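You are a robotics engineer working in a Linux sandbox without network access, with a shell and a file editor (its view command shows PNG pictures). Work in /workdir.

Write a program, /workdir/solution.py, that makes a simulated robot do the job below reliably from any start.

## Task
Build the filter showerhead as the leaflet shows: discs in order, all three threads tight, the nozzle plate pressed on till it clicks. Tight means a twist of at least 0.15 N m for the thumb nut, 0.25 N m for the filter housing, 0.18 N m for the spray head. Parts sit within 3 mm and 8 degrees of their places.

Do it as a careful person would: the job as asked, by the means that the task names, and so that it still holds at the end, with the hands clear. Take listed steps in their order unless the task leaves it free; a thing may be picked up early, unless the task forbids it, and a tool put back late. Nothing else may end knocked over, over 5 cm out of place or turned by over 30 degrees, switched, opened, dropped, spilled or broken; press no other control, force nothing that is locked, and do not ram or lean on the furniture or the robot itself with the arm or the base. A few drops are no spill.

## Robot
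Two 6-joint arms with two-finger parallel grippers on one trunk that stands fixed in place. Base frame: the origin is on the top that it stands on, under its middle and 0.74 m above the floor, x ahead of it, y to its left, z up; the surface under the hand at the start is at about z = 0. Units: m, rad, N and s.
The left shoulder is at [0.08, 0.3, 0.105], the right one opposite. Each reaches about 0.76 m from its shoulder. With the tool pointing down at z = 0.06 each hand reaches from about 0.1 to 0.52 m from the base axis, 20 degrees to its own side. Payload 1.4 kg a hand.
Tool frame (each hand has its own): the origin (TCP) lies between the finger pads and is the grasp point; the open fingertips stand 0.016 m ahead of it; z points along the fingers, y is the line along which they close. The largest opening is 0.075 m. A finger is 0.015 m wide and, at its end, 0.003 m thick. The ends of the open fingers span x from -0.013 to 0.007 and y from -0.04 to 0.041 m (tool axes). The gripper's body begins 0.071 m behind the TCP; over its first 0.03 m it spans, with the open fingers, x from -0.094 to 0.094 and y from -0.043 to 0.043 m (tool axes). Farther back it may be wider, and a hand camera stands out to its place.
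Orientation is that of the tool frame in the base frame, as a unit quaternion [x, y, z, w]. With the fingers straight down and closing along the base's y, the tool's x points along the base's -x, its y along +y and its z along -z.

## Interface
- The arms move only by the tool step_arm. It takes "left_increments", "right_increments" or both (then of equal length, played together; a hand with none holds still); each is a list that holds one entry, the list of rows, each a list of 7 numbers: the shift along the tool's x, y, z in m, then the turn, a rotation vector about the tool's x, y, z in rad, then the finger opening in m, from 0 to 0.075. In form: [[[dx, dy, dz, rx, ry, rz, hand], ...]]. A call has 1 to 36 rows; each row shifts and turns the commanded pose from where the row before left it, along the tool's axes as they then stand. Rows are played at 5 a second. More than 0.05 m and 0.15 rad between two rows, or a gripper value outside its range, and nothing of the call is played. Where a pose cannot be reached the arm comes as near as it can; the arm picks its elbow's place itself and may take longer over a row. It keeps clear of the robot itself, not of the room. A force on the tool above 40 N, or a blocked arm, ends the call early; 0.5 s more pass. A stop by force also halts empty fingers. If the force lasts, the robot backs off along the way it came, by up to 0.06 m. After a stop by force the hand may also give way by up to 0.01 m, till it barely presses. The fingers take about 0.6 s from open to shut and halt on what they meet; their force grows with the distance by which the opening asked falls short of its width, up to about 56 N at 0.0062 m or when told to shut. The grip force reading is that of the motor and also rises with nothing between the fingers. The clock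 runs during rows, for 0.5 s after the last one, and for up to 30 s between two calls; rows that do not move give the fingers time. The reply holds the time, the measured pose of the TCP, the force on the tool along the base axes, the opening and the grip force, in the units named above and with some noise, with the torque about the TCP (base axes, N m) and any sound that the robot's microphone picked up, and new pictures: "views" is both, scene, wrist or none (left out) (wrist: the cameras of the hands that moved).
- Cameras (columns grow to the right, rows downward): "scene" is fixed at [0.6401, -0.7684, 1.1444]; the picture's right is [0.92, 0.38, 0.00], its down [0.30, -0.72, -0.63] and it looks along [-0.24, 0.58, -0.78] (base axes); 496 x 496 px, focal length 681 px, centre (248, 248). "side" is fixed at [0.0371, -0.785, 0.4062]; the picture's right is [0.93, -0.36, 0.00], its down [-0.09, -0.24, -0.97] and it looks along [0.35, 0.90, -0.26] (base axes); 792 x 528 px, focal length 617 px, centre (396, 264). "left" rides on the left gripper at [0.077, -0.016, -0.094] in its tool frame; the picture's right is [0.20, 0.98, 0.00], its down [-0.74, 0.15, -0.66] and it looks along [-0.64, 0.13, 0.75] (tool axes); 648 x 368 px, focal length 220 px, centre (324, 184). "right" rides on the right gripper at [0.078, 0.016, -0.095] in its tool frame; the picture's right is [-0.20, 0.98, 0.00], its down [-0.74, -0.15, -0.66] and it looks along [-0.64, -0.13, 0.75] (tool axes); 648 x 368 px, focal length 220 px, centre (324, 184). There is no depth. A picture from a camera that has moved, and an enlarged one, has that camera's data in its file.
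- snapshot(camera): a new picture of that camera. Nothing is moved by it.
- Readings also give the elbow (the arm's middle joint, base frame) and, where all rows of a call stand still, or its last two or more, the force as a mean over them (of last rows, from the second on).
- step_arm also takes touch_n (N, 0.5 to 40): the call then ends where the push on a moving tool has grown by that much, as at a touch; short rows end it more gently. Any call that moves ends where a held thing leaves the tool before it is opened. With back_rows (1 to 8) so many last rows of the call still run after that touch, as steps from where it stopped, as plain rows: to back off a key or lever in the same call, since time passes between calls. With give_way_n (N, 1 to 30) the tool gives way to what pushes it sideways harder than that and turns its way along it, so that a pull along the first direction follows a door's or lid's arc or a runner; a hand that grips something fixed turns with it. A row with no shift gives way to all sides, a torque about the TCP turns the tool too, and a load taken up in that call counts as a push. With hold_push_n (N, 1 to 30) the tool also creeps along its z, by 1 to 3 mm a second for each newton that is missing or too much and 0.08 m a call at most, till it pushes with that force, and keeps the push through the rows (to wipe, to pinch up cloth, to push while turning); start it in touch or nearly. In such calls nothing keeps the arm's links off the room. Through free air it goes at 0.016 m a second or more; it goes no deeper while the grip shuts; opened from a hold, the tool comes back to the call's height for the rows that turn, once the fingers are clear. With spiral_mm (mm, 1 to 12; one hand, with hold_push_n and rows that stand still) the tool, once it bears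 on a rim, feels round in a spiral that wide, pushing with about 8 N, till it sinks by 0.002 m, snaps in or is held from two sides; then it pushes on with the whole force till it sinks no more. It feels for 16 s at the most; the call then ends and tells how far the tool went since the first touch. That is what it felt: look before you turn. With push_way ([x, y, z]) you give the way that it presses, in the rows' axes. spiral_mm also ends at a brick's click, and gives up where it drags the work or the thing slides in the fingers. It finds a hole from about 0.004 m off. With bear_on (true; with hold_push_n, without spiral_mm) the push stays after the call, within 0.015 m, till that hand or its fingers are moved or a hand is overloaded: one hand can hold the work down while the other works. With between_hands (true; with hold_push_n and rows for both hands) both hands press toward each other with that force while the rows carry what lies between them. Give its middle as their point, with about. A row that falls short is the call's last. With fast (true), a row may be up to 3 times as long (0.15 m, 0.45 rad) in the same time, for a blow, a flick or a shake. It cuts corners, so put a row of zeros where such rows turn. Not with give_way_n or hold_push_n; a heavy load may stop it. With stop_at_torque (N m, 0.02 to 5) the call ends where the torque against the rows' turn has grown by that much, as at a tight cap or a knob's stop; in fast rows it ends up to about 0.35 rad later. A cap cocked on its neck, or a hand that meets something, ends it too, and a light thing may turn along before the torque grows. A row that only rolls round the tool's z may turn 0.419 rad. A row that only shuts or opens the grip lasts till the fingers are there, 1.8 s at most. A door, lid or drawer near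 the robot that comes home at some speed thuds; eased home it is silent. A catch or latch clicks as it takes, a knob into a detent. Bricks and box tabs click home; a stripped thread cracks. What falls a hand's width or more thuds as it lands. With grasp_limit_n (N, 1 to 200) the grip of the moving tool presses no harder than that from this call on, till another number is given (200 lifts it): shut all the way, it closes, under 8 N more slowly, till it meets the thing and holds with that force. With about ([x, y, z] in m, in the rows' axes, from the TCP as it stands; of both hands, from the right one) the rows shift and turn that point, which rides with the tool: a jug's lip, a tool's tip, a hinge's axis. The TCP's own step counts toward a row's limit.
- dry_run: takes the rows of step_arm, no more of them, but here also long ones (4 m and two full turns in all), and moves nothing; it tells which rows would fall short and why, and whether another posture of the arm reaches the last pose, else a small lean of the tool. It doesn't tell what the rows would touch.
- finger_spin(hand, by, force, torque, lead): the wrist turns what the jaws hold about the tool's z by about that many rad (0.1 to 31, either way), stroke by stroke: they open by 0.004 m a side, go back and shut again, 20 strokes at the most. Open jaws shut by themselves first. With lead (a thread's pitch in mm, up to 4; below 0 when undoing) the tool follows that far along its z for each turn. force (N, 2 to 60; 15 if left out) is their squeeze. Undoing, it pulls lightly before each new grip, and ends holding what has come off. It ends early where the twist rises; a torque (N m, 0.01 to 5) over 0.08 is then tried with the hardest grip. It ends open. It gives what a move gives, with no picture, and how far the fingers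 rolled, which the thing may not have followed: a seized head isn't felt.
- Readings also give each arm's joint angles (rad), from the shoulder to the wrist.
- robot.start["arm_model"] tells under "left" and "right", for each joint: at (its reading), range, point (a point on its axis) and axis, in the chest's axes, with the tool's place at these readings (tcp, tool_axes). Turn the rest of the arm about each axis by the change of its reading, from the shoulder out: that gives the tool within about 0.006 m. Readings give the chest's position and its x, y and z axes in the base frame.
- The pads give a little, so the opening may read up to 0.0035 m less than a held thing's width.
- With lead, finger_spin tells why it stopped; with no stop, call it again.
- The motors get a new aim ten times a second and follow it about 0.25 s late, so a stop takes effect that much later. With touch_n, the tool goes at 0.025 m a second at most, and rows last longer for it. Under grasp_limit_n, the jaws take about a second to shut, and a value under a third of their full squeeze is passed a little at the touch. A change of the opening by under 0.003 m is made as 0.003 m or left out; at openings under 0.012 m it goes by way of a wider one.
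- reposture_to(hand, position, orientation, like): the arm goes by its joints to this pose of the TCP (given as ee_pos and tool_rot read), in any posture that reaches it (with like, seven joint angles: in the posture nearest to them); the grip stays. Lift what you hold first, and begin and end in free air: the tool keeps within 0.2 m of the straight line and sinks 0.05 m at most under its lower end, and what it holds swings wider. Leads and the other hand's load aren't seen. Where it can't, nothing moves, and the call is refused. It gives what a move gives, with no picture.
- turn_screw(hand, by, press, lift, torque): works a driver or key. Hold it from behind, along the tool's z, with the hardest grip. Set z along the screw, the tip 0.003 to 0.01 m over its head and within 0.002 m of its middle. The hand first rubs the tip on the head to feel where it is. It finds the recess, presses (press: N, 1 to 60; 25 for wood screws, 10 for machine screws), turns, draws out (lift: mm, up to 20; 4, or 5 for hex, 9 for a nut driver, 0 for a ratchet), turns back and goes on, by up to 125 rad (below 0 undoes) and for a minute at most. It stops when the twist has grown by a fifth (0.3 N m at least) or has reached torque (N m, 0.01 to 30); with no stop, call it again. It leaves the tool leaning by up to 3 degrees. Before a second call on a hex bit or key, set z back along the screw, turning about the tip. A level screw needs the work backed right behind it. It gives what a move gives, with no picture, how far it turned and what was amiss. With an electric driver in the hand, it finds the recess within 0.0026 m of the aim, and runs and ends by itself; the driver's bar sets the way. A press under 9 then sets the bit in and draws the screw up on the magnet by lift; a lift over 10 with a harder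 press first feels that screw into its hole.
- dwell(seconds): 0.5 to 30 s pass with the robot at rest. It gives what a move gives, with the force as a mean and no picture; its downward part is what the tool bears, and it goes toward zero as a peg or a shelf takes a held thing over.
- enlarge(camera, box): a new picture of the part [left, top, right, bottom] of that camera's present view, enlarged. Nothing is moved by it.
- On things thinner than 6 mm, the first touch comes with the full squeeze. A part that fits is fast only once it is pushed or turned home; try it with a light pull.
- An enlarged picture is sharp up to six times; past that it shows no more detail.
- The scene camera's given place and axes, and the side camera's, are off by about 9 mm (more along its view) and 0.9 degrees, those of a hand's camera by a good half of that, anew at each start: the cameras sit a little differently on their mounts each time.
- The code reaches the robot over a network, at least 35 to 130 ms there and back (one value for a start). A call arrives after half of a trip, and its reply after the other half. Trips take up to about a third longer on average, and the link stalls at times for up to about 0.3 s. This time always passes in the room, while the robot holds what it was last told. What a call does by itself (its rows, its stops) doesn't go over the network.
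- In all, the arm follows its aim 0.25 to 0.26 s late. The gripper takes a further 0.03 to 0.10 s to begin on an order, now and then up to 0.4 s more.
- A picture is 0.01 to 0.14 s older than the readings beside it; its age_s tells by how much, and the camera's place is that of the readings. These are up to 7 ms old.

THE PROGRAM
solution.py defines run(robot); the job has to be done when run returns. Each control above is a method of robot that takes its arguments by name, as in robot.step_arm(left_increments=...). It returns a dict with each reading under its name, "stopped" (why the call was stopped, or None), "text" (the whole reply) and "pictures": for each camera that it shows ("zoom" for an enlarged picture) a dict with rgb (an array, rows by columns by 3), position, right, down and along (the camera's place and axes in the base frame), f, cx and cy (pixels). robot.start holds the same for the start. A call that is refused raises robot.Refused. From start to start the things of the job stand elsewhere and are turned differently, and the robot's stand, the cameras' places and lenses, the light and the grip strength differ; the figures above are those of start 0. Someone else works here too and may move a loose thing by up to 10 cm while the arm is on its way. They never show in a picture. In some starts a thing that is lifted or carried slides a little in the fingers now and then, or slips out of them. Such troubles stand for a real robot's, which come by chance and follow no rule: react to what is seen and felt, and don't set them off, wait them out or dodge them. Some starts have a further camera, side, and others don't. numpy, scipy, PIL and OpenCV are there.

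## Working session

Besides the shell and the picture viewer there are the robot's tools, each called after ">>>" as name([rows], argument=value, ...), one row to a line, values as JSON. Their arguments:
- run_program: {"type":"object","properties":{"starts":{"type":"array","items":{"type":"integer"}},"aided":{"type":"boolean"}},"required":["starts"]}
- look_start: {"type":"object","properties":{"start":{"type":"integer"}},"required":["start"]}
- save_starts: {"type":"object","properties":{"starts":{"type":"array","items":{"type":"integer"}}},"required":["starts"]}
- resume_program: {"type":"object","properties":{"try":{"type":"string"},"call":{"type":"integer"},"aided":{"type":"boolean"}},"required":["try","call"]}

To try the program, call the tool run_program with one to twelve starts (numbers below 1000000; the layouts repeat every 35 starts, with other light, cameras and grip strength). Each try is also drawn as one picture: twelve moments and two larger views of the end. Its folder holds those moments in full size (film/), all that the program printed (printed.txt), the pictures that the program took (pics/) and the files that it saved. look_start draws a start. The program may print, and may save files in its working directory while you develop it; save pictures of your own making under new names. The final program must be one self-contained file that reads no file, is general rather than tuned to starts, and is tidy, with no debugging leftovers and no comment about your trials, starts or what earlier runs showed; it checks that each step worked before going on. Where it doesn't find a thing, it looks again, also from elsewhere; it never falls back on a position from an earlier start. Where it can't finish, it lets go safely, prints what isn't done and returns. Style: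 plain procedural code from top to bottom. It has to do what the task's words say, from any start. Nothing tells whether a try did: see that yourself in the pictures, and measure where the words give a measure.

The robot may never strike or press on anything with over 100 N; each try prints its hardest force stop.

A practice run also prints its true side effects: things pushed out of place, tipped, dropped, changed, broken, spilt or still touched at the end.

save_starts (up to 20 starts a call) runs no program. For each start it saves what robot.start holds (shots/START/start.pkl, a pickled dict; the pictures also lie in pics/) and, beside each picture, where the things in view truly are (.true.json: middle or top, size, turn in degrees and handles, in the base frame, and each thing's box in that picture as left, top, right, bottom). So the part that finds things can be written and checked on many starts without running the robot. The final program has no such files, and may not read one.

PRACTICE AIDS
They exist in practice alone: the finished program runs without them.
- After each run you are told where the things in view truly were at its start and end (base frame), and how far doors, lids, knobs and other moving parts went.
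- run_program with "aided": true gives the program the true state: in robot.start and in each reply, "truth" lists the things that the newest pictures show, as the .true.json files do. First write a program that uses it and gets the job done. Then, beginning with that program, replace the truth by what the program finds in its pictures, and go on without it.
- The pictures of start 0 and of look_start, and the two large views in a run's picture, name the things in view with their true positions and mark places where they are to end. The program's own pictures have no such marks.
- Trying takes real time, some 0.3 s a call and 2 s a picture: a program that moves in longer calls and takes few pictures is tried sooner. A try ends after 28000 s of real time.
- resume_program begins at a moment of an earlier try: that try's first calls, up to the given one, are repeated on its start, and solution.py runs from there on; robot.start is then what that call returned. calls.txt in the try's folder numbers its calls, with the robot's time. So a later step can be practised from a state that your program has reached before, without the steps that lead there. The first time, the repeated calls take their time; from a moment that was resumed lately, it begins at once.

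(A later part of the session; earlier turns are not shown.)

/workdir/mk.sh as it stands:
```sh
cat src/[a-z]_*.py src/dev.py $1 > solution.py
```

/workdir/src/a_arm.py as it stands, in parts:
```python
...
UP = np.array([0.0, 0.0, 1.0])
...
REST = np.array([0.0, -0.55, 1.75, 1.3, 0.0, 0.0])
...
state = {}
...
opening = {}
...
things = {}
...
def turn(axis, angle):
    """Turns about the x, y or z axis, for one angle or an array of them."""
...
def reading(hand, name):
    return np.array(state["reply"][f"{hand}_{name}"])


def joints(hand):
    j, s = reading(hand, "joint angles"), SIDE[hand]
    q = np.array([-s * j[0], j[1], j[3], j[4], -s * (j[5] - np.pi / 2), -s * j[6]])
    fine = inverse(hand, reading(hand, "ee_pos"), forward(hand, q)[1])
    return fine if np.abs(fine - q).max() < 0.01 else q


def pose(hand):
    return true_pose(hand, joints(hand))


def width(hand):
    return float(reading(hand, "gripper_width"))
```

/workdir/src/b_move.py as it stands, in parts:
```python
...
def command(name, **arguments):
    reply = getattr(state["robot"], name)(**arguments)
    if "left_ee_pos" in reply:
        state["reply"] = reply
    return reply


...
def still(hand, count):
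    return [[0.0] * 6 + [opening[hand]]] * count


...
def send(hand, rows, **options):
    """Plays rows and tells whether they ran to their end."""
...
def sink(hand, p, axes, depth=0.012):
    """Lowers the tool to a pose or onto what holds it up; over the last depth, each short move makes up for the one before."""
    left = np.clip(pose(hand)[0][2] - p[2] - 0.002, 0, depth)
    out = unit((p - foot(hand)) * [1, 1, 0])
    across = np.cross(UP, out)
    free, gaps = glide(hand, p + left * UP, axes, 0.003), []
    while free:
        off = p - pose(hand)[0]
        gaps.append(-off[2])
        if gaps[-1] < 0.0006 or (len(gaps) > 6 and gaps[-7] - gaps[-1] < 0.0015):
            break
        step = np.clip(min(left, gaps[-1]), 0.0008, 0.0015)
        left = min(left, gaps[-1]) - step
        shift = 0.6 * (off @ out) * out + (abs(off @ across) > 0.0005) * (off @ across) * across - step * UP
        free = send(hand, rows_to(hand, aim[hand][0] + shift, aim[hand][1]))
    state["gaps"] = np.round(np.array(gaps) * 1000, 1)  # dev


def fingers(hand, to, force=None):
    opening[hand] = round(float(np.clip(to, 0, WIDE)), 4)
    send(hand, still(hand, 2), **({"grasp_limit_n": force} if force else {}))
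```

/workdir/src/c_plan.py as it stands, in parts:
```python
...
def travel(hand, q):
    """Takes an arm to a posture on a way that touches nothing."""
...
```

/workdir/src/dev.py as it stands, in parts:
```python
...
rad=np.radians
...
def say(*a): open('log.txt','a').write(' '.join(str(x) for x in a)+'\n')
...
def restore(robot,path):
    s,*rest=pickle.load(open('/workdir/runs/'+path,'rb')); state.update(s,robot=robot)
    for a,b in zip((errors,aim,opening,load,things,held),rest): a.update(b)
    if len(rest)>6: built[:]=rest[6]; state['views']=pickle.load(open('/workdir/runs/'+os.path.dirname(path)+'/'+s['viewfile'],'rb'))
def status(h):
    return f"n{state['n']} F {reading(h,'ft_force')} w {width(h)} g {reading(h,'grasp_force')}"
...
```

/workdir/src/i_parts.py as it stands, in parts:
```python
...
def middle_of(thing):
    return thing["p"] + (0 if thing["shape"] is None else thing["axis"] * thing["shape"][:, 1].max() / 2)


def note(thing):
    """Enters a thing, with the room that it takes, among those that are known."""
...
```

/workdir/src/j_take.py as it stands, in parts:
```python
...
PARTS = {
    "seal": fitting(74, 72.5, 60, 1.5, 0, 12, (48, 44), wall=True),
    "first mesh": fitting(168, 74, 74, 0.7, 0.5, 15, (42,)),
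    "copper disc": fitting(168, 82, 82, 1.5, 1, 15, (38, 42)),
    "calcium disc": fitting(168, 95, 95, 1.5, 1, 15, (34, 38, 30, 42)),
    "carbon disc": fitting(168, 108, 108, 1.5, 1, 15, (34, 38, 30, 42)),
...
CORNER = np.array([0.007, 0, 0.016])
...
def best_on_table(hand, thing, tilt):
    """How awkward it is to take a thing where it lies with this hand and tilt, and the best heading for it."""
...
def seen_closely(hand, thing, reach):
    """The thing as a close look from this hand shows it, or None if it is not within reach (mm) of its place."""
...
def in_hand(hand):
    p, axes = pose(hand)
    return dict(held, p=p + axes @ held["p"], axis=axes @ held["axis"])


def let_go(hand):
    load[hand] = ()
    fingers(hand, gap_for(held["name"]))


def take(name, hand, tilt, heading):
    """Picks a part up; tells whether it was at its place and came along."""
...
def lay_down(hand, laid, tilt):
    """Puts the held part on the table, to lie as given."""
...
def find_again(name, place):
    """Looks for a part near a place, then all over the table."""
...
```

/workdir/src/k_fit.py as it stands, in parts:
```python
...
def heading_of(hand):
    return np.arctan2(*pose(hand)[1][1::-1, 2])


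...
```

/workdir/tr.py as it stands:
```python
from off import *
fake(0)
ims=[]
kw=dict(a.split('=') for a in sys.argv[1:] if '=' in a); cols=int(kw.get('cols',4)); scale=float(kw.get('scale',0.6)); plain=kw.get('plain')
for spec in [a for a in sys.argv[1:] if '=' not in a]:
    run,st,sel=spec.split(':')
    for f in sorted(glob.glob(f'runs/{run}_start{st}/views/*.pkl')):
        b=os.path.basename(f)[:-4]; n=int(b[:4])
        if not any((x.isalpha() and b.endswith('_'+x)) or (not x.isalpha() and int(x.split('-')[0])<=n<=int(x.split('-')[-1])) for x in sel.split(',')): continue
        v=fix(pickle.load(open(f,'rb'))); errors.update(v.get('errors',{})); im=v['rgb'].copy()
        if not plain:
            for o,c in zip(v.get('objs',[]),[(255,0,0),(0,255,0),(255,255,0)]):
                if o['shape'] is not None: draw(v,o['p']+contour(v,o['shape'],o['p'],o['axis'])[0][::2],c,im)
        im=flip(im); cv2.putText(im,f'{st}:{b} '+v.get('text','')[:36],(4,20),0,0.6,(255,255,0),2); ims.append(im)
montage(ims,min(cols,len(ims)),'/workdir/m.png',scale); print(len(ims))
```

```bash
cd /workdir && sed -i 's/len(gaps) > 6 and gaps\[-7\]/len(gaps) > 8 and gaps[-9]/' src/b_move.py && grep -h "checkpoint survey" runs/045*/log.txt; cat > e28.py <<'E'
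TRY=[]
def grip(hand,name):
    fingers(hand,TRY[0],200); send(hand,still(hand,3)); return True
def run(robot):
    restore(robot,'045_start1/ck_survey.pkl'); name='washer'; tilt=rad(42); hand='right'
    places=[dict(things[name],p=np.array([0.28,-0.36,0]),axis=UP)]
    for to,tips in ((0.001,0.0003),(0.002,0.0003),(0.0005,0.0003),(0.0,0.0003),(0.0015,-0.002),(0.001,-0.002),(0.001,0.002)):
        TRY[:]=[to]; PARTS[name]['tips']=tips; say('TRY',to,tips)
        try:
            if not take(name,hand,tilt,best_on_table(hand,things[name],tilt)[1]):
                find_again(name,middle_of(things[name])); take(name,hand,tilt,best_on_table(hand,things[name],tilt)[1])
            say(state['gaps'])
            t=seen_closely(hand,in_hand(hand),4)
            for k in range(2):
                q=joints(hand); travel(hand,REST); travel(hand,q)
                t=seen_closely(hand,in_hand(hand),4); p,A=pose(hand)
                if t: say('  inhand',np.round((t['p']-p-A@CORNER)@turn(2,heading_of(hand))*1000,1),status(hand))
            PARTS[name]['tips']=0.0003; lay_down(hand,places[0],tilt)
        except Slip:
            pl=in_hand(hand)['p']; let_go(hand); find_again(name,pl)
E
sh mk.sh e28.py
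```

```text
== checkpoint survey call 56 t 133.6 cpu 68
== checkpoint survey call 60 t 134.0 cpu 68
== checkpoint survey call 57 t 135.1 cpu 66
== checkpoint survey call 56 t 131.4 cpu 65
```

>>> resume_program(try="045_start1", call=60, aided=true)

```text
start 1: the program crashed; ended at 216 s after 58 calls; force stops 1, the hardest at 82 N; side effects: none; picture: runs/047_start1/film.png
truly, at the start (base frame, m): housing seal middle [0.24, -0.215, 0.02], turned -90.0 degrees; mesh screen middle [0.389, 0.05, 0.004], turned -146.0 degrees; copper filter disc middle [0.333, 0.194, 0.007], turned 17.0 degrees; calcium filter disc middle [0.428, 0.343, 0.007], turned 17.0 degrees; carbon filter disc middle [0.412, 0.167, 0.007], turned -112.0 degrees; clay filter disc middle [0.108, 0.07, 0.007], turned -76.0 degrees; zeolite filter disc middle [0.227, 0.227, 0.007], turned 176.0 degrees; mesh screen middle [0.449, -0.111, 0.004], turned 86.0 degrees; flow limiter middle [0.319, -0.216, 0.01], turned 46.0 degrees; rubber washer middle [0.24, -0.28, 0.02], turned -90.0 degrees; thumb nut middle [0.397, 0.246, 0.007], turned -84.0 degrees; filter housing middle [0.462, -0.464, 0.029], turned -77.0 degrees; spray head middle [0.443, -0.269, 0.031], turned 107.0 degrees; nozzle plate middle [0.15, -0.078, 0.007], turned -151.0 degrees; leaflet middle [0.589, 0.225, 0.133], turned -91.0 degrees; masking tape middle [0.63, -0.61, 0.013], turned -95.0 degrees
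truly, at the end (base frame, m): housing seal middle [0.24, -0.215, 0.02], turned -90.0 degrees; mesh screen middle [0.389, 0.05, 0.004], turned -146.0 degrees; copper filter disc middle [0.333, 0.194, 0.007], turned 17.0 degrees; calcium filter disc middle [0.428, 0.343, 0.007], turned 17.0 degrees; carbon filter disc middle [0.412, 0.167, 0.007], turned -112.0 degrees; clay filter disc middle [0.108, 0.07, 0.007], turned -76.0 degrees; zeolite filter disc middle [0.227, 0.227, 0.007], turned 176.0 degrees; mesh screen middle [0.449, -0.111, 0.004], turned 86.0 degrees; flow limiter middle [0.319, -0.216, 0.01], turned 46.0 degrees; rubber washer middle [0.218, -0.241, 0.011], turned -19.0 degrees; thumb nut middle [0.397, 0.246, 0.007], turned -84.0 degrees; filter housing middle [0.462, -0.464, 0.029], turned -77.0 degrees; spray head middle [0.443, -0.269, 0.031], turned 107.0 degrees; nozzle plate middle [0.15, -0.078, 0.007], turned -151.0 degrees; leaflet middle [0.589, 0.225, 0.133], turned -91.0 degrees
Traceback (most recent call last):
  File "solution.py", line 1695, in run
    find_again(name,middle_of(things[name])); take(name,hand,tilt,best_on_table(hand,things[name],tilt)[1])
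                                              ~~~~^^^^^^^^^^^^^^^^^^^^^^^^^^^^^^^^^^^^^^^^^^^^^^^^^^^^^^^^^
  File "solution.py", line 1263, in take
    travel(hand, joints_for(hand, p + LIFTS[-1], axes))
    ~~~~~~^^^^^^^^^^^^^^^^^^^^^^^^^^^^^^^^^^^^^^^^^^^^^
  File "solution.py", line 434, in travel
    raise Trouble(f"the {hand} arm was stopped on its way")
<run_path>.Trouble: the right arm was stopped on its way
```

```bash
cd /workdir && cut -c1-140 runs/047*/log.txt | grep -v "^  look" 
```

```text
TRY 0.001 0.0003
  at [0.1 0.  0.8]
STOP 77 stopped in row 1 (right hand): the force on the tool passed its limit at 82 N (the readings are from after the stop); the commanded 
  grip n80 F [-0.5 -0.4 -0.6] w 0.0 g 41.1
[6.5 5.4 4.7 2.  1.  1.  1.  1.  1.  0.9 0.9 0.8]
TRY 0.002 0.0003
  near 1.03 [ 0.2103 -0.2417  0.0072]
  again 106 washer
  again 106 washer
  TEXT 107 right hand out of reach, approached as far as the arm can: row 19 (row 19: joint 4 at its end (1 is at the shoulder); short by 0.
  TEXT 111 right hand out of reach, approached as far as the arm can: row 3 (row 3: joint 4 at its end (1 is at the shoulder); short by 0.00
  TEXT 115 right hand out of reach, approached as far as the arm can: row 1 (row 1: joint 4 at its end (1 is at the shoulder); short by 0.00
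```

```bash
cd /workdir && cat > e28.py <<'E'
TRY=[]
def grip(hand,name):
    to,lim,slow=TRY
    ws=np.round(np.linspace(opening[hand],to,int((opening[hand]-to)/0.0031)+1)[1:],4) if slow else [to]
    opening[hand]=to
    send(hand,[[0.0]*6+[float(w)] for w in ws]+still(hand,4),grasp_limit_n=lim); return True
def locate(name):
    travel('right',REST); r=command('step_arm',right_increments=[still('right',1)],views='both')
    t=[t for t in r['truth'] if t['name'].startswith('rubber')][0]; say('  TRUE',t['centre'],t['tilt'])
    note(dict(things[name],p=np.array(t['centre'])+(things['stand']['p']-[0.31,-0.05,0])*[1,1,0]-0.0025*UP,axis=UP))
def run(robot):
    restore(robot,'045_start1/ck_survey.pkl'); name='washer'; tilt=rad(42); hand='right'
    for lim in (200,12,4):
        out=[]
        for to in (0.006,0.004,0.003,0.002,0.001,0.0):
            fingers(hand,0.0133,lim); fingers(hand,to,lim); send(hand,still(hand,3)); out.append((to,width(hand),float(reading(hand,'grasp_force'))))
        say(lim,out)
    for wall,to,lim,slow,tips in ((0,0.016,200,1,0.001),(0,0.013,200,1,0.001),(0,0.010,200,1,0.001),(0,0.0,3,0,0.001),(1,0.002,200,1,0.001),(1,0.001,200,1,0.001),(1,0.0,4,0,0.001),(1,0.0,12,1,0.001)):
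        TRY[:]=to,lim,slow; PARTS[name].update(tips=tips,wall=wall,beyond=0.001*(not wall)); say('TRY',wall,to,lim,slow)
        try:
            if not take(name,hand,tilt,best_on_table(hand,things[name],tilt)[1]):
                locate(name); take(name,hand,tilt,best_on_table(hand,things[name],tilt)[1])
            for k in range(2):
                t=seen_closely(hand,in_hand(hand),4); p,A=pose(hand)
                say('  inhand',t and np.round((t['p']-p-A@CORNER)@turn(2,heading_of(hand))*1000,1),status(hand))
                if k==0: q=joints(hand); travel(hand,REST); travel(hand,q)
            lay_down(hand,dict(things[name],p=np.array([0.3,-0.36,0.001]),axis=UP),tilt)
        except Slip:
            let_go(hand)
        locate(name)
E
sh mk.sh e28.py
```

```text
(no output)
```

>>> resume_program(try="045_start1", call=60, aided=true)

```text
start 1: the program ran to its end; ended at 537 s after 325 calls; force stops 0; side effects: none; picture: runs/048_start1/film.png
truly, at the start (base frame, m): housing seal middle [0.24, -0.215, 0.02], turned -90.0 degrees; mesh screen middle [0.389, 0.05, 0.004], turned -146.0 degrees; copper filter disc middle [0.333, 0.194, 0.007], turned 17.0 degrees; calcium filter disc middle [0.428, 0.343, 0.007], turned 17.0 degrees; carbon filter disc middle [0.412, 0.167, 0.007], turned -112.0 degrees; clay filter disc middle [0.108, 0.07, 0.007], turned -76.0 degrees; zeolite filter disc middle [0.227, 0.227, 0.007], turned 176.0 degrees; mesh screen middle [0.449, -0.111, 0.004], turned 86.0 degrees; flow limiter middle [0.319, -0.216, 0.01], turned 46.0 degrees; rubber washer middle [0.24, -0.28, 0.02], turned -90.0 degrees; thumb nut middle [0.397, 0.246, 0.007], turned -84.0 degrees; filter housing middle [0.462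, -0.464, 0.029], turned -77.0 degrees; spray head middle [0.443, -0.269, 0.031], turned 107.0 degrees; nozzle plate middle [0.15, -0.078, 0.007], turned -151.0 degrees; leaflet middle [0.589, 0.225, 0.133], turned -91.0 degrees; masking tape middle [0.63, -0.61, 0.013], turned -95.0 degrees
truly, at the end (base frame, m): housing seal middle [0.24, -0.215, 0.02], turned -90.0 degrees; mesh screen middle [0.389, 0.05, 0.004], turned -146.0 degrees; copper filter disc middle [0.333, 0.194, 0.007], turned 17.0 degrees; calcium filter disc middle [0.428, 0.343, 0.007], turned 17.0 degrees; carbon filter disc middle [0.412, 0.167, 0.007], turned -112.0 degrees; clay filter disc middle [0.108, 0.07, 0.007], turned -76.0 degrees; zeolite filter disc middle [0.227, 0.227, 0.007], turned 176.0 degrees; mesh screen middle [0.449, -0.111, 0.004], turned 86.0 degrees; flow limiter middle [0.319, -0.216, 0.01], turned 46.0 degrees; rubber washer middle [0.315, -0.361, 0.003], turned -110.0 degrees; thumb nut middle [0.397, 0.246, 0.007], turned -84.0 degrees; filter housing middle [0.462, -0.464, 0.029], turned -77.0 degrees; spray head middle [0.443, -0.269, 0.031], turned 107.0 degrees; nozzle plate middle [0.15, -0.078, 0.007], turned -151.0 degrees; leaflet middle [0.589, 0.225, 0.133], turned -91.0 degrees
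```

```bash
cd /workdir && cut -c1-190 runs/048*/log.txt | grep -v "^  look"; python3 tr.py 048:1:look plain=1 cols=8 scale=0.3
```

```text
200 [(0.006, 0.0065, 0.0), (0.004, 0.0049, 0.0), (0.003, 0.0037, 0.0), (0.002, 0.0015, 0.0), (0.001, 0.0, 42.6), (0.0, 0.0, 42.5)]
12 [(0.006, 0.007, 0.1), (0.004, 0.0041, 0.0), (0.003, 0.0043, 0.2), (0.002, 0.002, 0.2), (0.001, 0.0, 0.1), (0.0, 0.0, 19.1)]
4 [(0.006, 0.006, 0.1), (0.004, 0.0041, 0.0), (0.003, 0.0041, 0.0), (0.002, 0.002, 0.0), (0.001, 0.0, 0.1), (0.0, 0.0, 31.9)]
TRY 0 0.016 200 1
  at [ 0.4 -0.   0.5]
  grip n127 F [0.1 0.4 0.7] w 0.016 g 0.9
  inhand [-1.2  2.  -1.4] n129 F [ 0.5 -0.1 -0.4] w 0.016 g 1.5
  inhand [-1.   1.9 -1.4] n132 F [ 0.6 -0.7  1. ] w 0.016 g 1.1
  TRUE [0.307, -0.362, 0.003] 0
TRY 0 0.013 200 1
  at [ 0.1 -0.8  0.6]
  grip n160 F [-1.8  0.8  3.7] w 0.0133 g 3.1
  inhand [-2.2  3.1 -1. ] n162 F [ 0.8  0.  -0.2] w 0.0133 g 3.3
  inhand [-2.   3.1 -1.2] n165 F [ 0.7  0.4 -0.1] w 0.0133 g 2.9
  TRUE [0.308, -0.359, 0.003] 0
TRY 0 0.01 200 1
  at [-0.9  0.2  0.5]
  grip n199 F [0.1 0.1 1.4] w 0.0105 g 7.4
  inhand [-2.3  4.3 -0.9] n201 F [-1.   0.9  0.7] w 0.0105 g 7.4
  inhand [-2.3  4.3 -1.2] n204 F [0.6 0.2 1. ] w 0.0105 g 6.9
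  TRUE [0.308, -0.364, 0.003] 0
TRY 0 0.0 3 0
  at [-0.4  0.2  0.5]
  grip n232 F [-0.5  0.   0.5] w 0.0111 g 5.4
  inhand [-1.1  3.9 -1.1] n234 F [-0.2 -1.  -0.7] w 0.0111 g 5.3
  inhand [-0.8  3.8 -1.4] n237 F [-0.5  0.3 -0.4] w 0.0111 g 5.3
  TRUE [0.308, -0.357, 0.003] 0
TRY 1 0.002 200 1
  at [-0.1 -0.2  0.3]
STOP 264 stopped in row 6 (right hand): the held thing left the tool; the commanded pose is now the measured one
  grip n266 F [-0.6 -0.2  0.9] w 0.002 g 4.2
  inhand [-0.6 -9.7 -1. ] n268 F [ 0.5 -0.4 -0.5] w 0.002 g 4.2
  inhand [-0.9 -9.8 -1.3] n271 F [1.4 0.4 0.7] w 0.002 g 5.1
STOP 281 stopped in row 1 (right hand): the held thing left the tool; the commanded pose is now the measured one
  TRUE [0.311, -0.36, 0.003] 0
TRY 1 0.001 200 1
  at [-1.2 -0.3  0.3]
  grip n297 F [0.3 1.2 2. ] w 0.0012 g 55.3
  inhand None n299 F [-0.6 -0.3 -0.3] w 0.001 g 55.2
  inhand [ -5.  -12.4  -4.2] n302 F [0.3 0.2 0.8] w 0.001 g 55.0
  TRUE [0.318, -0.36, 0.003] 0
TRY 1 0.0 4 0
  at [ 0.2 -0.3  0.2]
  grip n331 F [-0.1  0.5  2.3] w 0.002 g 8.0
  inhand [ -3.5 -10.6  -3.2] n333 F [-0.2 -0.1 -0.6] w 0.0019 g 7.2
  inhand [ -3.5 -10.8  -3.5] n336 F [ 0.2  0.7 -0.2] w 0.0019 g 7.3
  TRUE [0.314, -0.361, 0.003] 0
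TRY 1 0.0 12 1
  at [ 0.2 -0.3  0. ]
  grip n367 F [-0.3  1.   0.4] w 0.0015 g 12.5
  inhand [-4.4 -9.4 -1.2] n369 F [ 0.2 -0.5  0.3] w 0.0017 g 12.2
  inhand [-4.4 -9.4 -2. ] n372 F [0.9 0.  1.3] w 0.0015 g 12.4
  TRUE [0.315, -0.361, 0.003] 0
32
```

View /workdir/m.png

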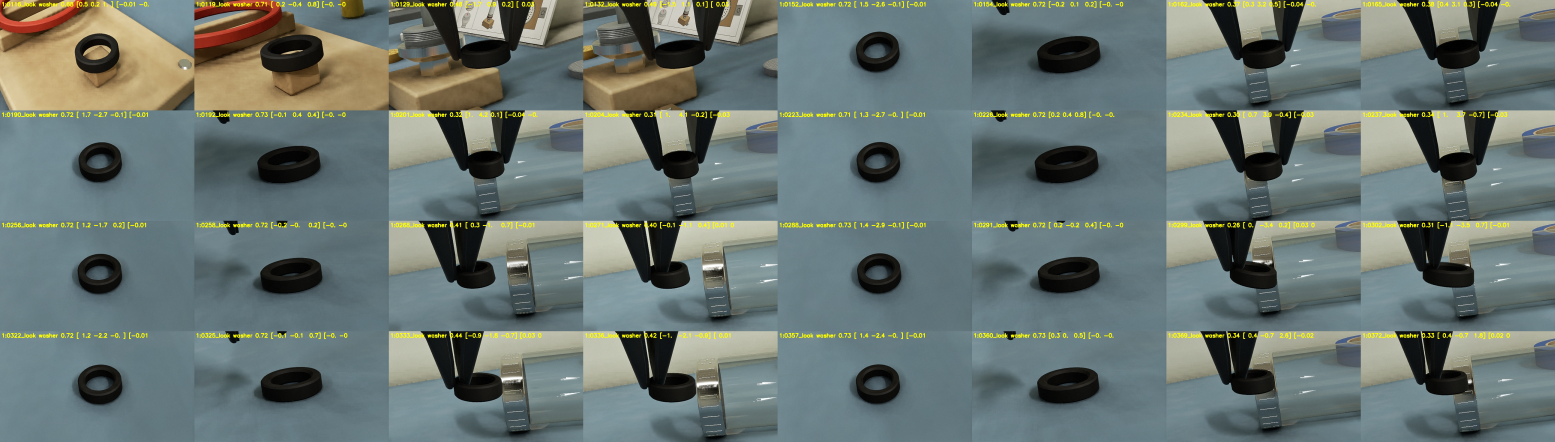

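```bash
cd /workdir; cat mk.sh; wc -l src/*.py; cat src/a_arm.py src/b_move.py
```

```text
cat src/[a-z]_*.py src/dev.py $1 > solution.py
  188 src/a_arm.py
  113 src/b_move.py
  133 src/c_plan.py
   63 src/d_see.py
   45 src/dev.py
  120 src/e_match.py
   82 src/f_colour.py
  122 src/g_calib.py
   91 src/h_find.py
  167 src/i_parts.py
  268 src/j_take.py
  223 src/k_fit.py
   69 src/l_run.py
 1684 total
import cv2
import numpy as np
from scipy.optimize import least_squares
from scipy.spatial.distance import cdist
from scipy.spatial.transform import Rotation

SIDE = {"left": 1, "right": -1}
OTHER = {"left": "right", "right": "left"}
UP = np.array([0.0, 0.0, 1.0])
WIDE = 0.075

# The six joints of an arm: their ranges, their stiffness, the lag that friction gives them, and a raised resting posture.
LOW = np.array([-2.583, -0.9, 0.7, -1.536, -1.536, -2.059])
HIGH = np.array([3.019, 2.059, 3.054, 1.536, 1.536, 2.059])
STIFF = np.array([80, 80, 80, 10, 10, 10])
LAG = np.array([0.004, 0.012, 0.012, 0.011, 0.006, 0.006])
REST = np.array([0.0, -0.55, 1.75, 1.3, 0.0, 0.0])
AXES = (2, 1, 1, 1, 0, 2)
LINKS = np.array([[0.02, 0, 0], [0, 0, 0.264], [-0.06, 0, 0.245], [0, 0, 0.074], [0, 0, 0], [0.044, 0, 0.1663]])
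MAST = np.array([(0, 0, 0.01, 0.055)] + [(-0.3 * max(z - 0.1, 0), 0, z, 0.04) for z in np.arange(0.06, 0.7, 0.04)])

# What makes an arm differ from its readings: joint zeros, joint sag per N m, shift and turn of its foot,
# shift and turn of its camera. The usual value and the spread of each.
ZERO, SAG, FOOT, LEAN, MOUNT, SKEW = slice(0, 6), slice(6, 12), slice(12, 15), slice(15, 18), slice(18, 21), slice(21, 24)
USUAL = np.r_[np.zeros(6), 0, 0.001, 0.002, 0.008, 0.027, 0, 0, 0, 0.008, 0, -0.008, 0, np.zeros(6)]
SPREAD = np.r_[0.015, 0.02, 0.02, 0.06, 0.035, 0.035, 1e-6, 0.0005, 0.001, 0.003, 0.008, 1e-6,
               [0.015] * 3, [0.009] * 3, [0.007] * 3, [0.008] * 3]

state = {}
errors = {}
aim = {}
opening = {}
load = {}
things = {}
held = {}
built = []


class Trouble(Exception):
    """A step that did not work."""


class Slip(Trouble):
    """A part that left the fingers."""


# ---------------------------------------------------------------- geometry

def norm(v):
    return np.linalg.norm(v, axis=-1)


def unit(v):
    return v / (norm(v)[..., None] + 1e-12)


def rot(vector):
    return Rotation.from_rotvec(vector).as_matrix()


def rotvec(matrix):
    return Rotation.from_matrix(matrix).as_rotvec()


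def turn(axis, angle):
    """Turns about the x, y or z axis, for one angle or an array of them."""
    angle = np.asarray(angle, float)
    matrix = np.zeros(angle.shape + (3, 3))
    i, j = (axis + 1) % 3, (axis + 2) % 3
    matrix[..., axis, axis] = 1
    matrix[..., i, i] = matrix[..., j, j] = np.cos(angle)
    matrix[..., j, i] = np.sin(angle)
    matrix[..., i, j] = -np.sin(angle)
    return matrix


def apply(matrix, vector):
    return (matrix @ np.asarray(vector)[..., None])[..., 0]


def tool_axes(heading, tilt):
    """The fingers close level; they point down at tilt 0 and rise toward the heading."""
    return turn(2, heading) @ turn(1, np.pi - np.asarray(tilt))


def foot(hand):
    return np.array([0.06, 0.3 * SIDE[hand], 0.105])


def bearing(hand, point):
    way = point - foot(hand)
    return np.arctan2(way[1], way[0])


# ---------------------------------------------------------------- the arms

def chain(hand, q):
    """The places of the joints followed by the TCP, and the axes of each link."""
    points, frames = [np.broadcast_to(foot(hand), q.shape[:-1] + (3,))], [np.eye(3)]
    for j in range(6):
        frames.append(frames[-1] @ turn(AXES[j], q[..., j]))
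        points.append(points[-1] + frames[-1] @ LINKS[j])
    return points, frames[1:]


def forward(hand, q):
    points, frames = chain(hand, q)
    return points[6], frames[5]


def jacobian(hand, q):
    """How the TCP shifts and the tool turns with each joint, one row a joint."""
    points, frames = chain(hand, q)
    axes = np.array([frames[j][:, AXES[j]] for j in range(6)])
    return np.c_[np.cross(axes, points[6] - np.array(points[:6])), axes]


def inverse(hand, p, axes):
    """Joint angles for tool poses; the elbow comes out straight where they are too far."""
    wrist = p - axes @ LINKS[5] - foot(hand)
    swing = np.arctan2(wrist[..., 1], wrist[..., 0])
    local = turn(2, -swing) @ axes
    pitch = (np.arctan2(local[..., 0, 2], local[..., 2, 2]) + 1) % (2 * np.pi) - 1
    out = norm(wrist[..., :2]) - 0.02 - 0.074 * np.sin(pitch)
    up = wrist[..., 2] - 0.074 * np.cos(pitch)
    a, b = 0.264, norm(LINKS[2])
    bend = np.arccos(np.clip((out ** 2 + up ** 2 - a * a - b * b) / (2 * a * b), -1, 1))
    shoulder = np.arctan2(out, up) - np.arctan2(b * np.sin(bend), a + b * np.cos(bend))
    elbow = bend + np.arctan2(0.06, 0.245)
    return np.stack([swing, shoulder, elbow, pitch - shoulder - elbow, -np.arcsin(np.clip(local[..., 1, 2], -1, 1)),
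                     np.arctan2(local[..., 1, 0], local[..., 1, 1])], -1)


def weight_torque(hand, q):
    """The torque that the arm's own weight puts on each joint."""
    points, frames = chain(hand, q)
    masses = [(1, 1.47, (points[1] + points[2]) / 2), (2, 0.98, (points[2] + points[3]) / 2),
              (3, 0.47, (points[3] + points[4]) / 2), (5, 0.9, points[4] + 0.053 * frames[5][..., 2])]
    torque = np.zeros(q.shape)
    for j in range(1, 5):
        lever = sum(mass * (middle - points[j]) for link, mass, middle in masses if link >= j)
        axis = frames[j][..., AXES[j]]
        torque[..., j] = 9.81 * (lever[..., 0] * axis[..., 1] - lever[..., 1] * axis[..., 0])
    return torque


def true_joints(hand, q, e):
    return q + e[ZERO] + e[SAG] * weight_torque(hand, q)


def true_pose(hand, q, e=None):
    """Where the tool really is at these joint readings."""
    e = errors[hand] if e is None else e
    p, axes = forward(hand, true_joints(hand, q, e))
    lean = rot(e[LEAN])
    return foot(hand) + e[FOOT] + (p - foot(hand)) @ lean.T, lean @ axes


def joints_for(hand, p, axes):
    """The joint readings at which the tool really is at this pose."""
    e = errors[hand]
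    lean = rot(e[LEAN])
    q = inverse(hand, foot(hand) + (p - foot(hand) - e[FOOT]) @ lean, lean.T @ axes) - e[ZERO]
    return q - e[SAG] * weight_torque(hand, q)


def slack(q):
    """How far the joints are from the ends of their ranges."""
    return np.minimum(q - LOW, HIGH - q).min(-1)


def reading(hand, name):
    return np.array(state["reply"][f"{hand}_{name}"])


def joints(hand):
    j, s = reading(hand, "joint angles"), SIDE[hand]
    q = np.array([-s * j[0], j[1], j[3], j[4], -s * (j[5] - np.pi / 2), -s * j[6]])
    fine = inverse(hand, reading(hand, "ee_pos"), forward(hand, q)[1])
    return fine if np.abs(fine - q).max() < 0.01 else q


def pose(hand):
    return true_pose(hand, joints(hand))


def width(hand):
    return float(reading(hand, "gripper_width"))


# ---------------------------------------------------------------- moving

def command(name, **arguments):
    reply = getattr(state["robot"], name)(**arguments)
    if "left_ee_pos" in reply:
        state["reply"] = reply
    return reply


def rows_to(hand, p, axes, least=1):
    """Rows that take the commanded pose to this one, rounded as the robot rounds them."""
    p0, axes0 = aim[hand]
    count = max(least, int(norm(p - p0) / 0.048) + 1, int(norm(rotvec(axes0.T @ axes)) / 0.145) + 1)
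    rows = []
    for left in range(count, 0, -1):
        shift, spin = np.round((p - p0) @ axes0 / left, 4), np.round(rotvec(axes0.T @ axes) / left, 4)
        p0, axes0 = p0 + axes0 @ shift, axes0 @ rot(spin)
        rows.append([*shift.tolist(), *spin.tolist(), opening[hand]])
    aim[hand] = p0, axes0
    return rows


def still(hand, count):
    return [[0.0] * 6 + [opening[hand]]] * count


def rebase(hand):
    """Makes the commanded pose the measured one, so that it is known again."""
    aim[hand] = forward(hand, joints(hand))
    try:
        command("reposture_to", hand=hand, position=reading(hand, "ee_pos").tolist(),
                orientation=reading(hand, "tool_rot").tolist(), like=reading(hand, "joint angles").tolist())
    except state["robot"].Refused:
        pass


def send(hand, rows, **options):
    """Plays rows and tells whether they ran to their end."""
    for first in range(0, len(rows), 36):
        reply = command("step_arm", **{f"{hand}_increments": [rows[first:first + 36]]}, **options)
        if reply["stopped"] or "out of reach" in reply["text"] or "commanded pose" in reply["text"]:
            for each in SIDE:
                rebase(each)
            if len(load[hand]) and "left the tool" in reply["text"]:
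                raise Slip(f"the {held['name']} slipped out of the fingers")
            return False
    return True


def follow(hand, path, rest=0, push=0.0, **options):
    """Goes through these joint readings, one row each, leading every joint by its lag and bearing down with a push in N."""
    path = np.vstack([joints(hand), path])
    lead, rows = inverse(hand, *aim[hand]) - path[0], []
    for before, q, force in zip(path, path[1:], np.broadcast_to(push, len(path) - 1)):
        lead = np.clip(lead + 4 * (q - before), -LAG, LAG)
        rows += rows_to(hand, *forward(hand, q + lead - force * jacobian(hand, q)[:, 2] / STIFF))
    return send(hand, rows + still(hand, rest), **options)


def settle(hand, p, axes, tolerance=0.0005, tries=10):
    """Nudges the joints through their friction till the tool is at this pose; the last bit is left to the wrist."""
    goal, weights = joints_for(hand, p, axes), np.array([1, 1, 0.4])
    for count in range(tries):
        q, (at, turned) = joints(hand), pose(hand)
        off, askew, allowed = (p - at) * weights, norm(rotvec(turned.T @ axes)), tolerance * (1 + count / tries)
        if norm(off) < allowed and askew < 0.02:
            return True
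        wrist = jacobian(hand, q)[3:5, :3] * weights
        trim = np.linalg.lstsq(wrist.T, off, rcond=None)[0]
        miss = np.r_[0, 0, 0, trim, 0] if norm(off - trim @ wrist) < 0.8 * allowed and askew + norm(trim) < 0.02 else goal - q
        way = np.sign(miss) * (abs(miss) > 0.0007)
        lead = way * (np.maximum(way * (inverse(hand, *aim[hand]) - q), 0.7 * LAG) + abs(miss))
        if not send(hand, rows_to(hand, *forward(hand, q + np.clip(lead, -0.04, 0.04)), 3) + still(hand, 1)):
            break
    return False


def line(start, end, step):
    """Tool poses at even steps along a straight line."""
    spin = rotvec(start[1].T @ end[1])
    count = int(max(norm(end[0] - start[0]) / step, norm(spin) / (5 * step))) + 1
    part = np.arange(1, count + 1)[:, None] / count
    return start[0] + part * (end[0] - start[0]), start[1] @ rot(part * spin)


def glide(hand, p, axes, step=0.012, **options):
    """Moves the tool along a straight line."""
    return follow(hand, joints_for(hand, *line(pose(hand), (p, axes), step)), **options)


def sink(hand, p, axes, depth=0.012):
    """Lowers the tool to a pose or onto what holds it up; over the last depth, each short move makes up for the one before."""
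    left = np.clip(pose(hand)[0][2] - p[2] - 0.002, 0, depth)
    out = unit((p - foot(hand)) * [1, 1, 0])
    across = np.cross(UP, out)
    free, gaps = glide(hand, p + left * UP, axes, 0.003), []
    while free:
        off = p - pose(hand)[0]
        gaps.append(-off[2])
        if gaps[-1] < 0.0006 or (len(gaps) > 8 and gaps[-9] - gaps[-1] < 0.0015):
            break
        step = np.clip(min(left, gaps[-1]), 0.0008, 0.0015)
        left = min(left, gaps[-1]) - step
        shift = 0.6 * (off @ out) * out + (abs(off @ across) > 0.0005) * (off @ across) * across - step * UP
        free = send(hand, rows_to(hand, aim[hand][0] + shift, aim[hand][1]))
    state["gaps"] = np.round(np.array(gaps) * 1000, 1)  # dev


def fingers(hand, to, force=None):
    opening[hand] = round(float(np.clip(to, 0, WIDE)), 4)
    send(hand, still(hand, 2), **({"grasp_limit_n": force} if force else {}))
```

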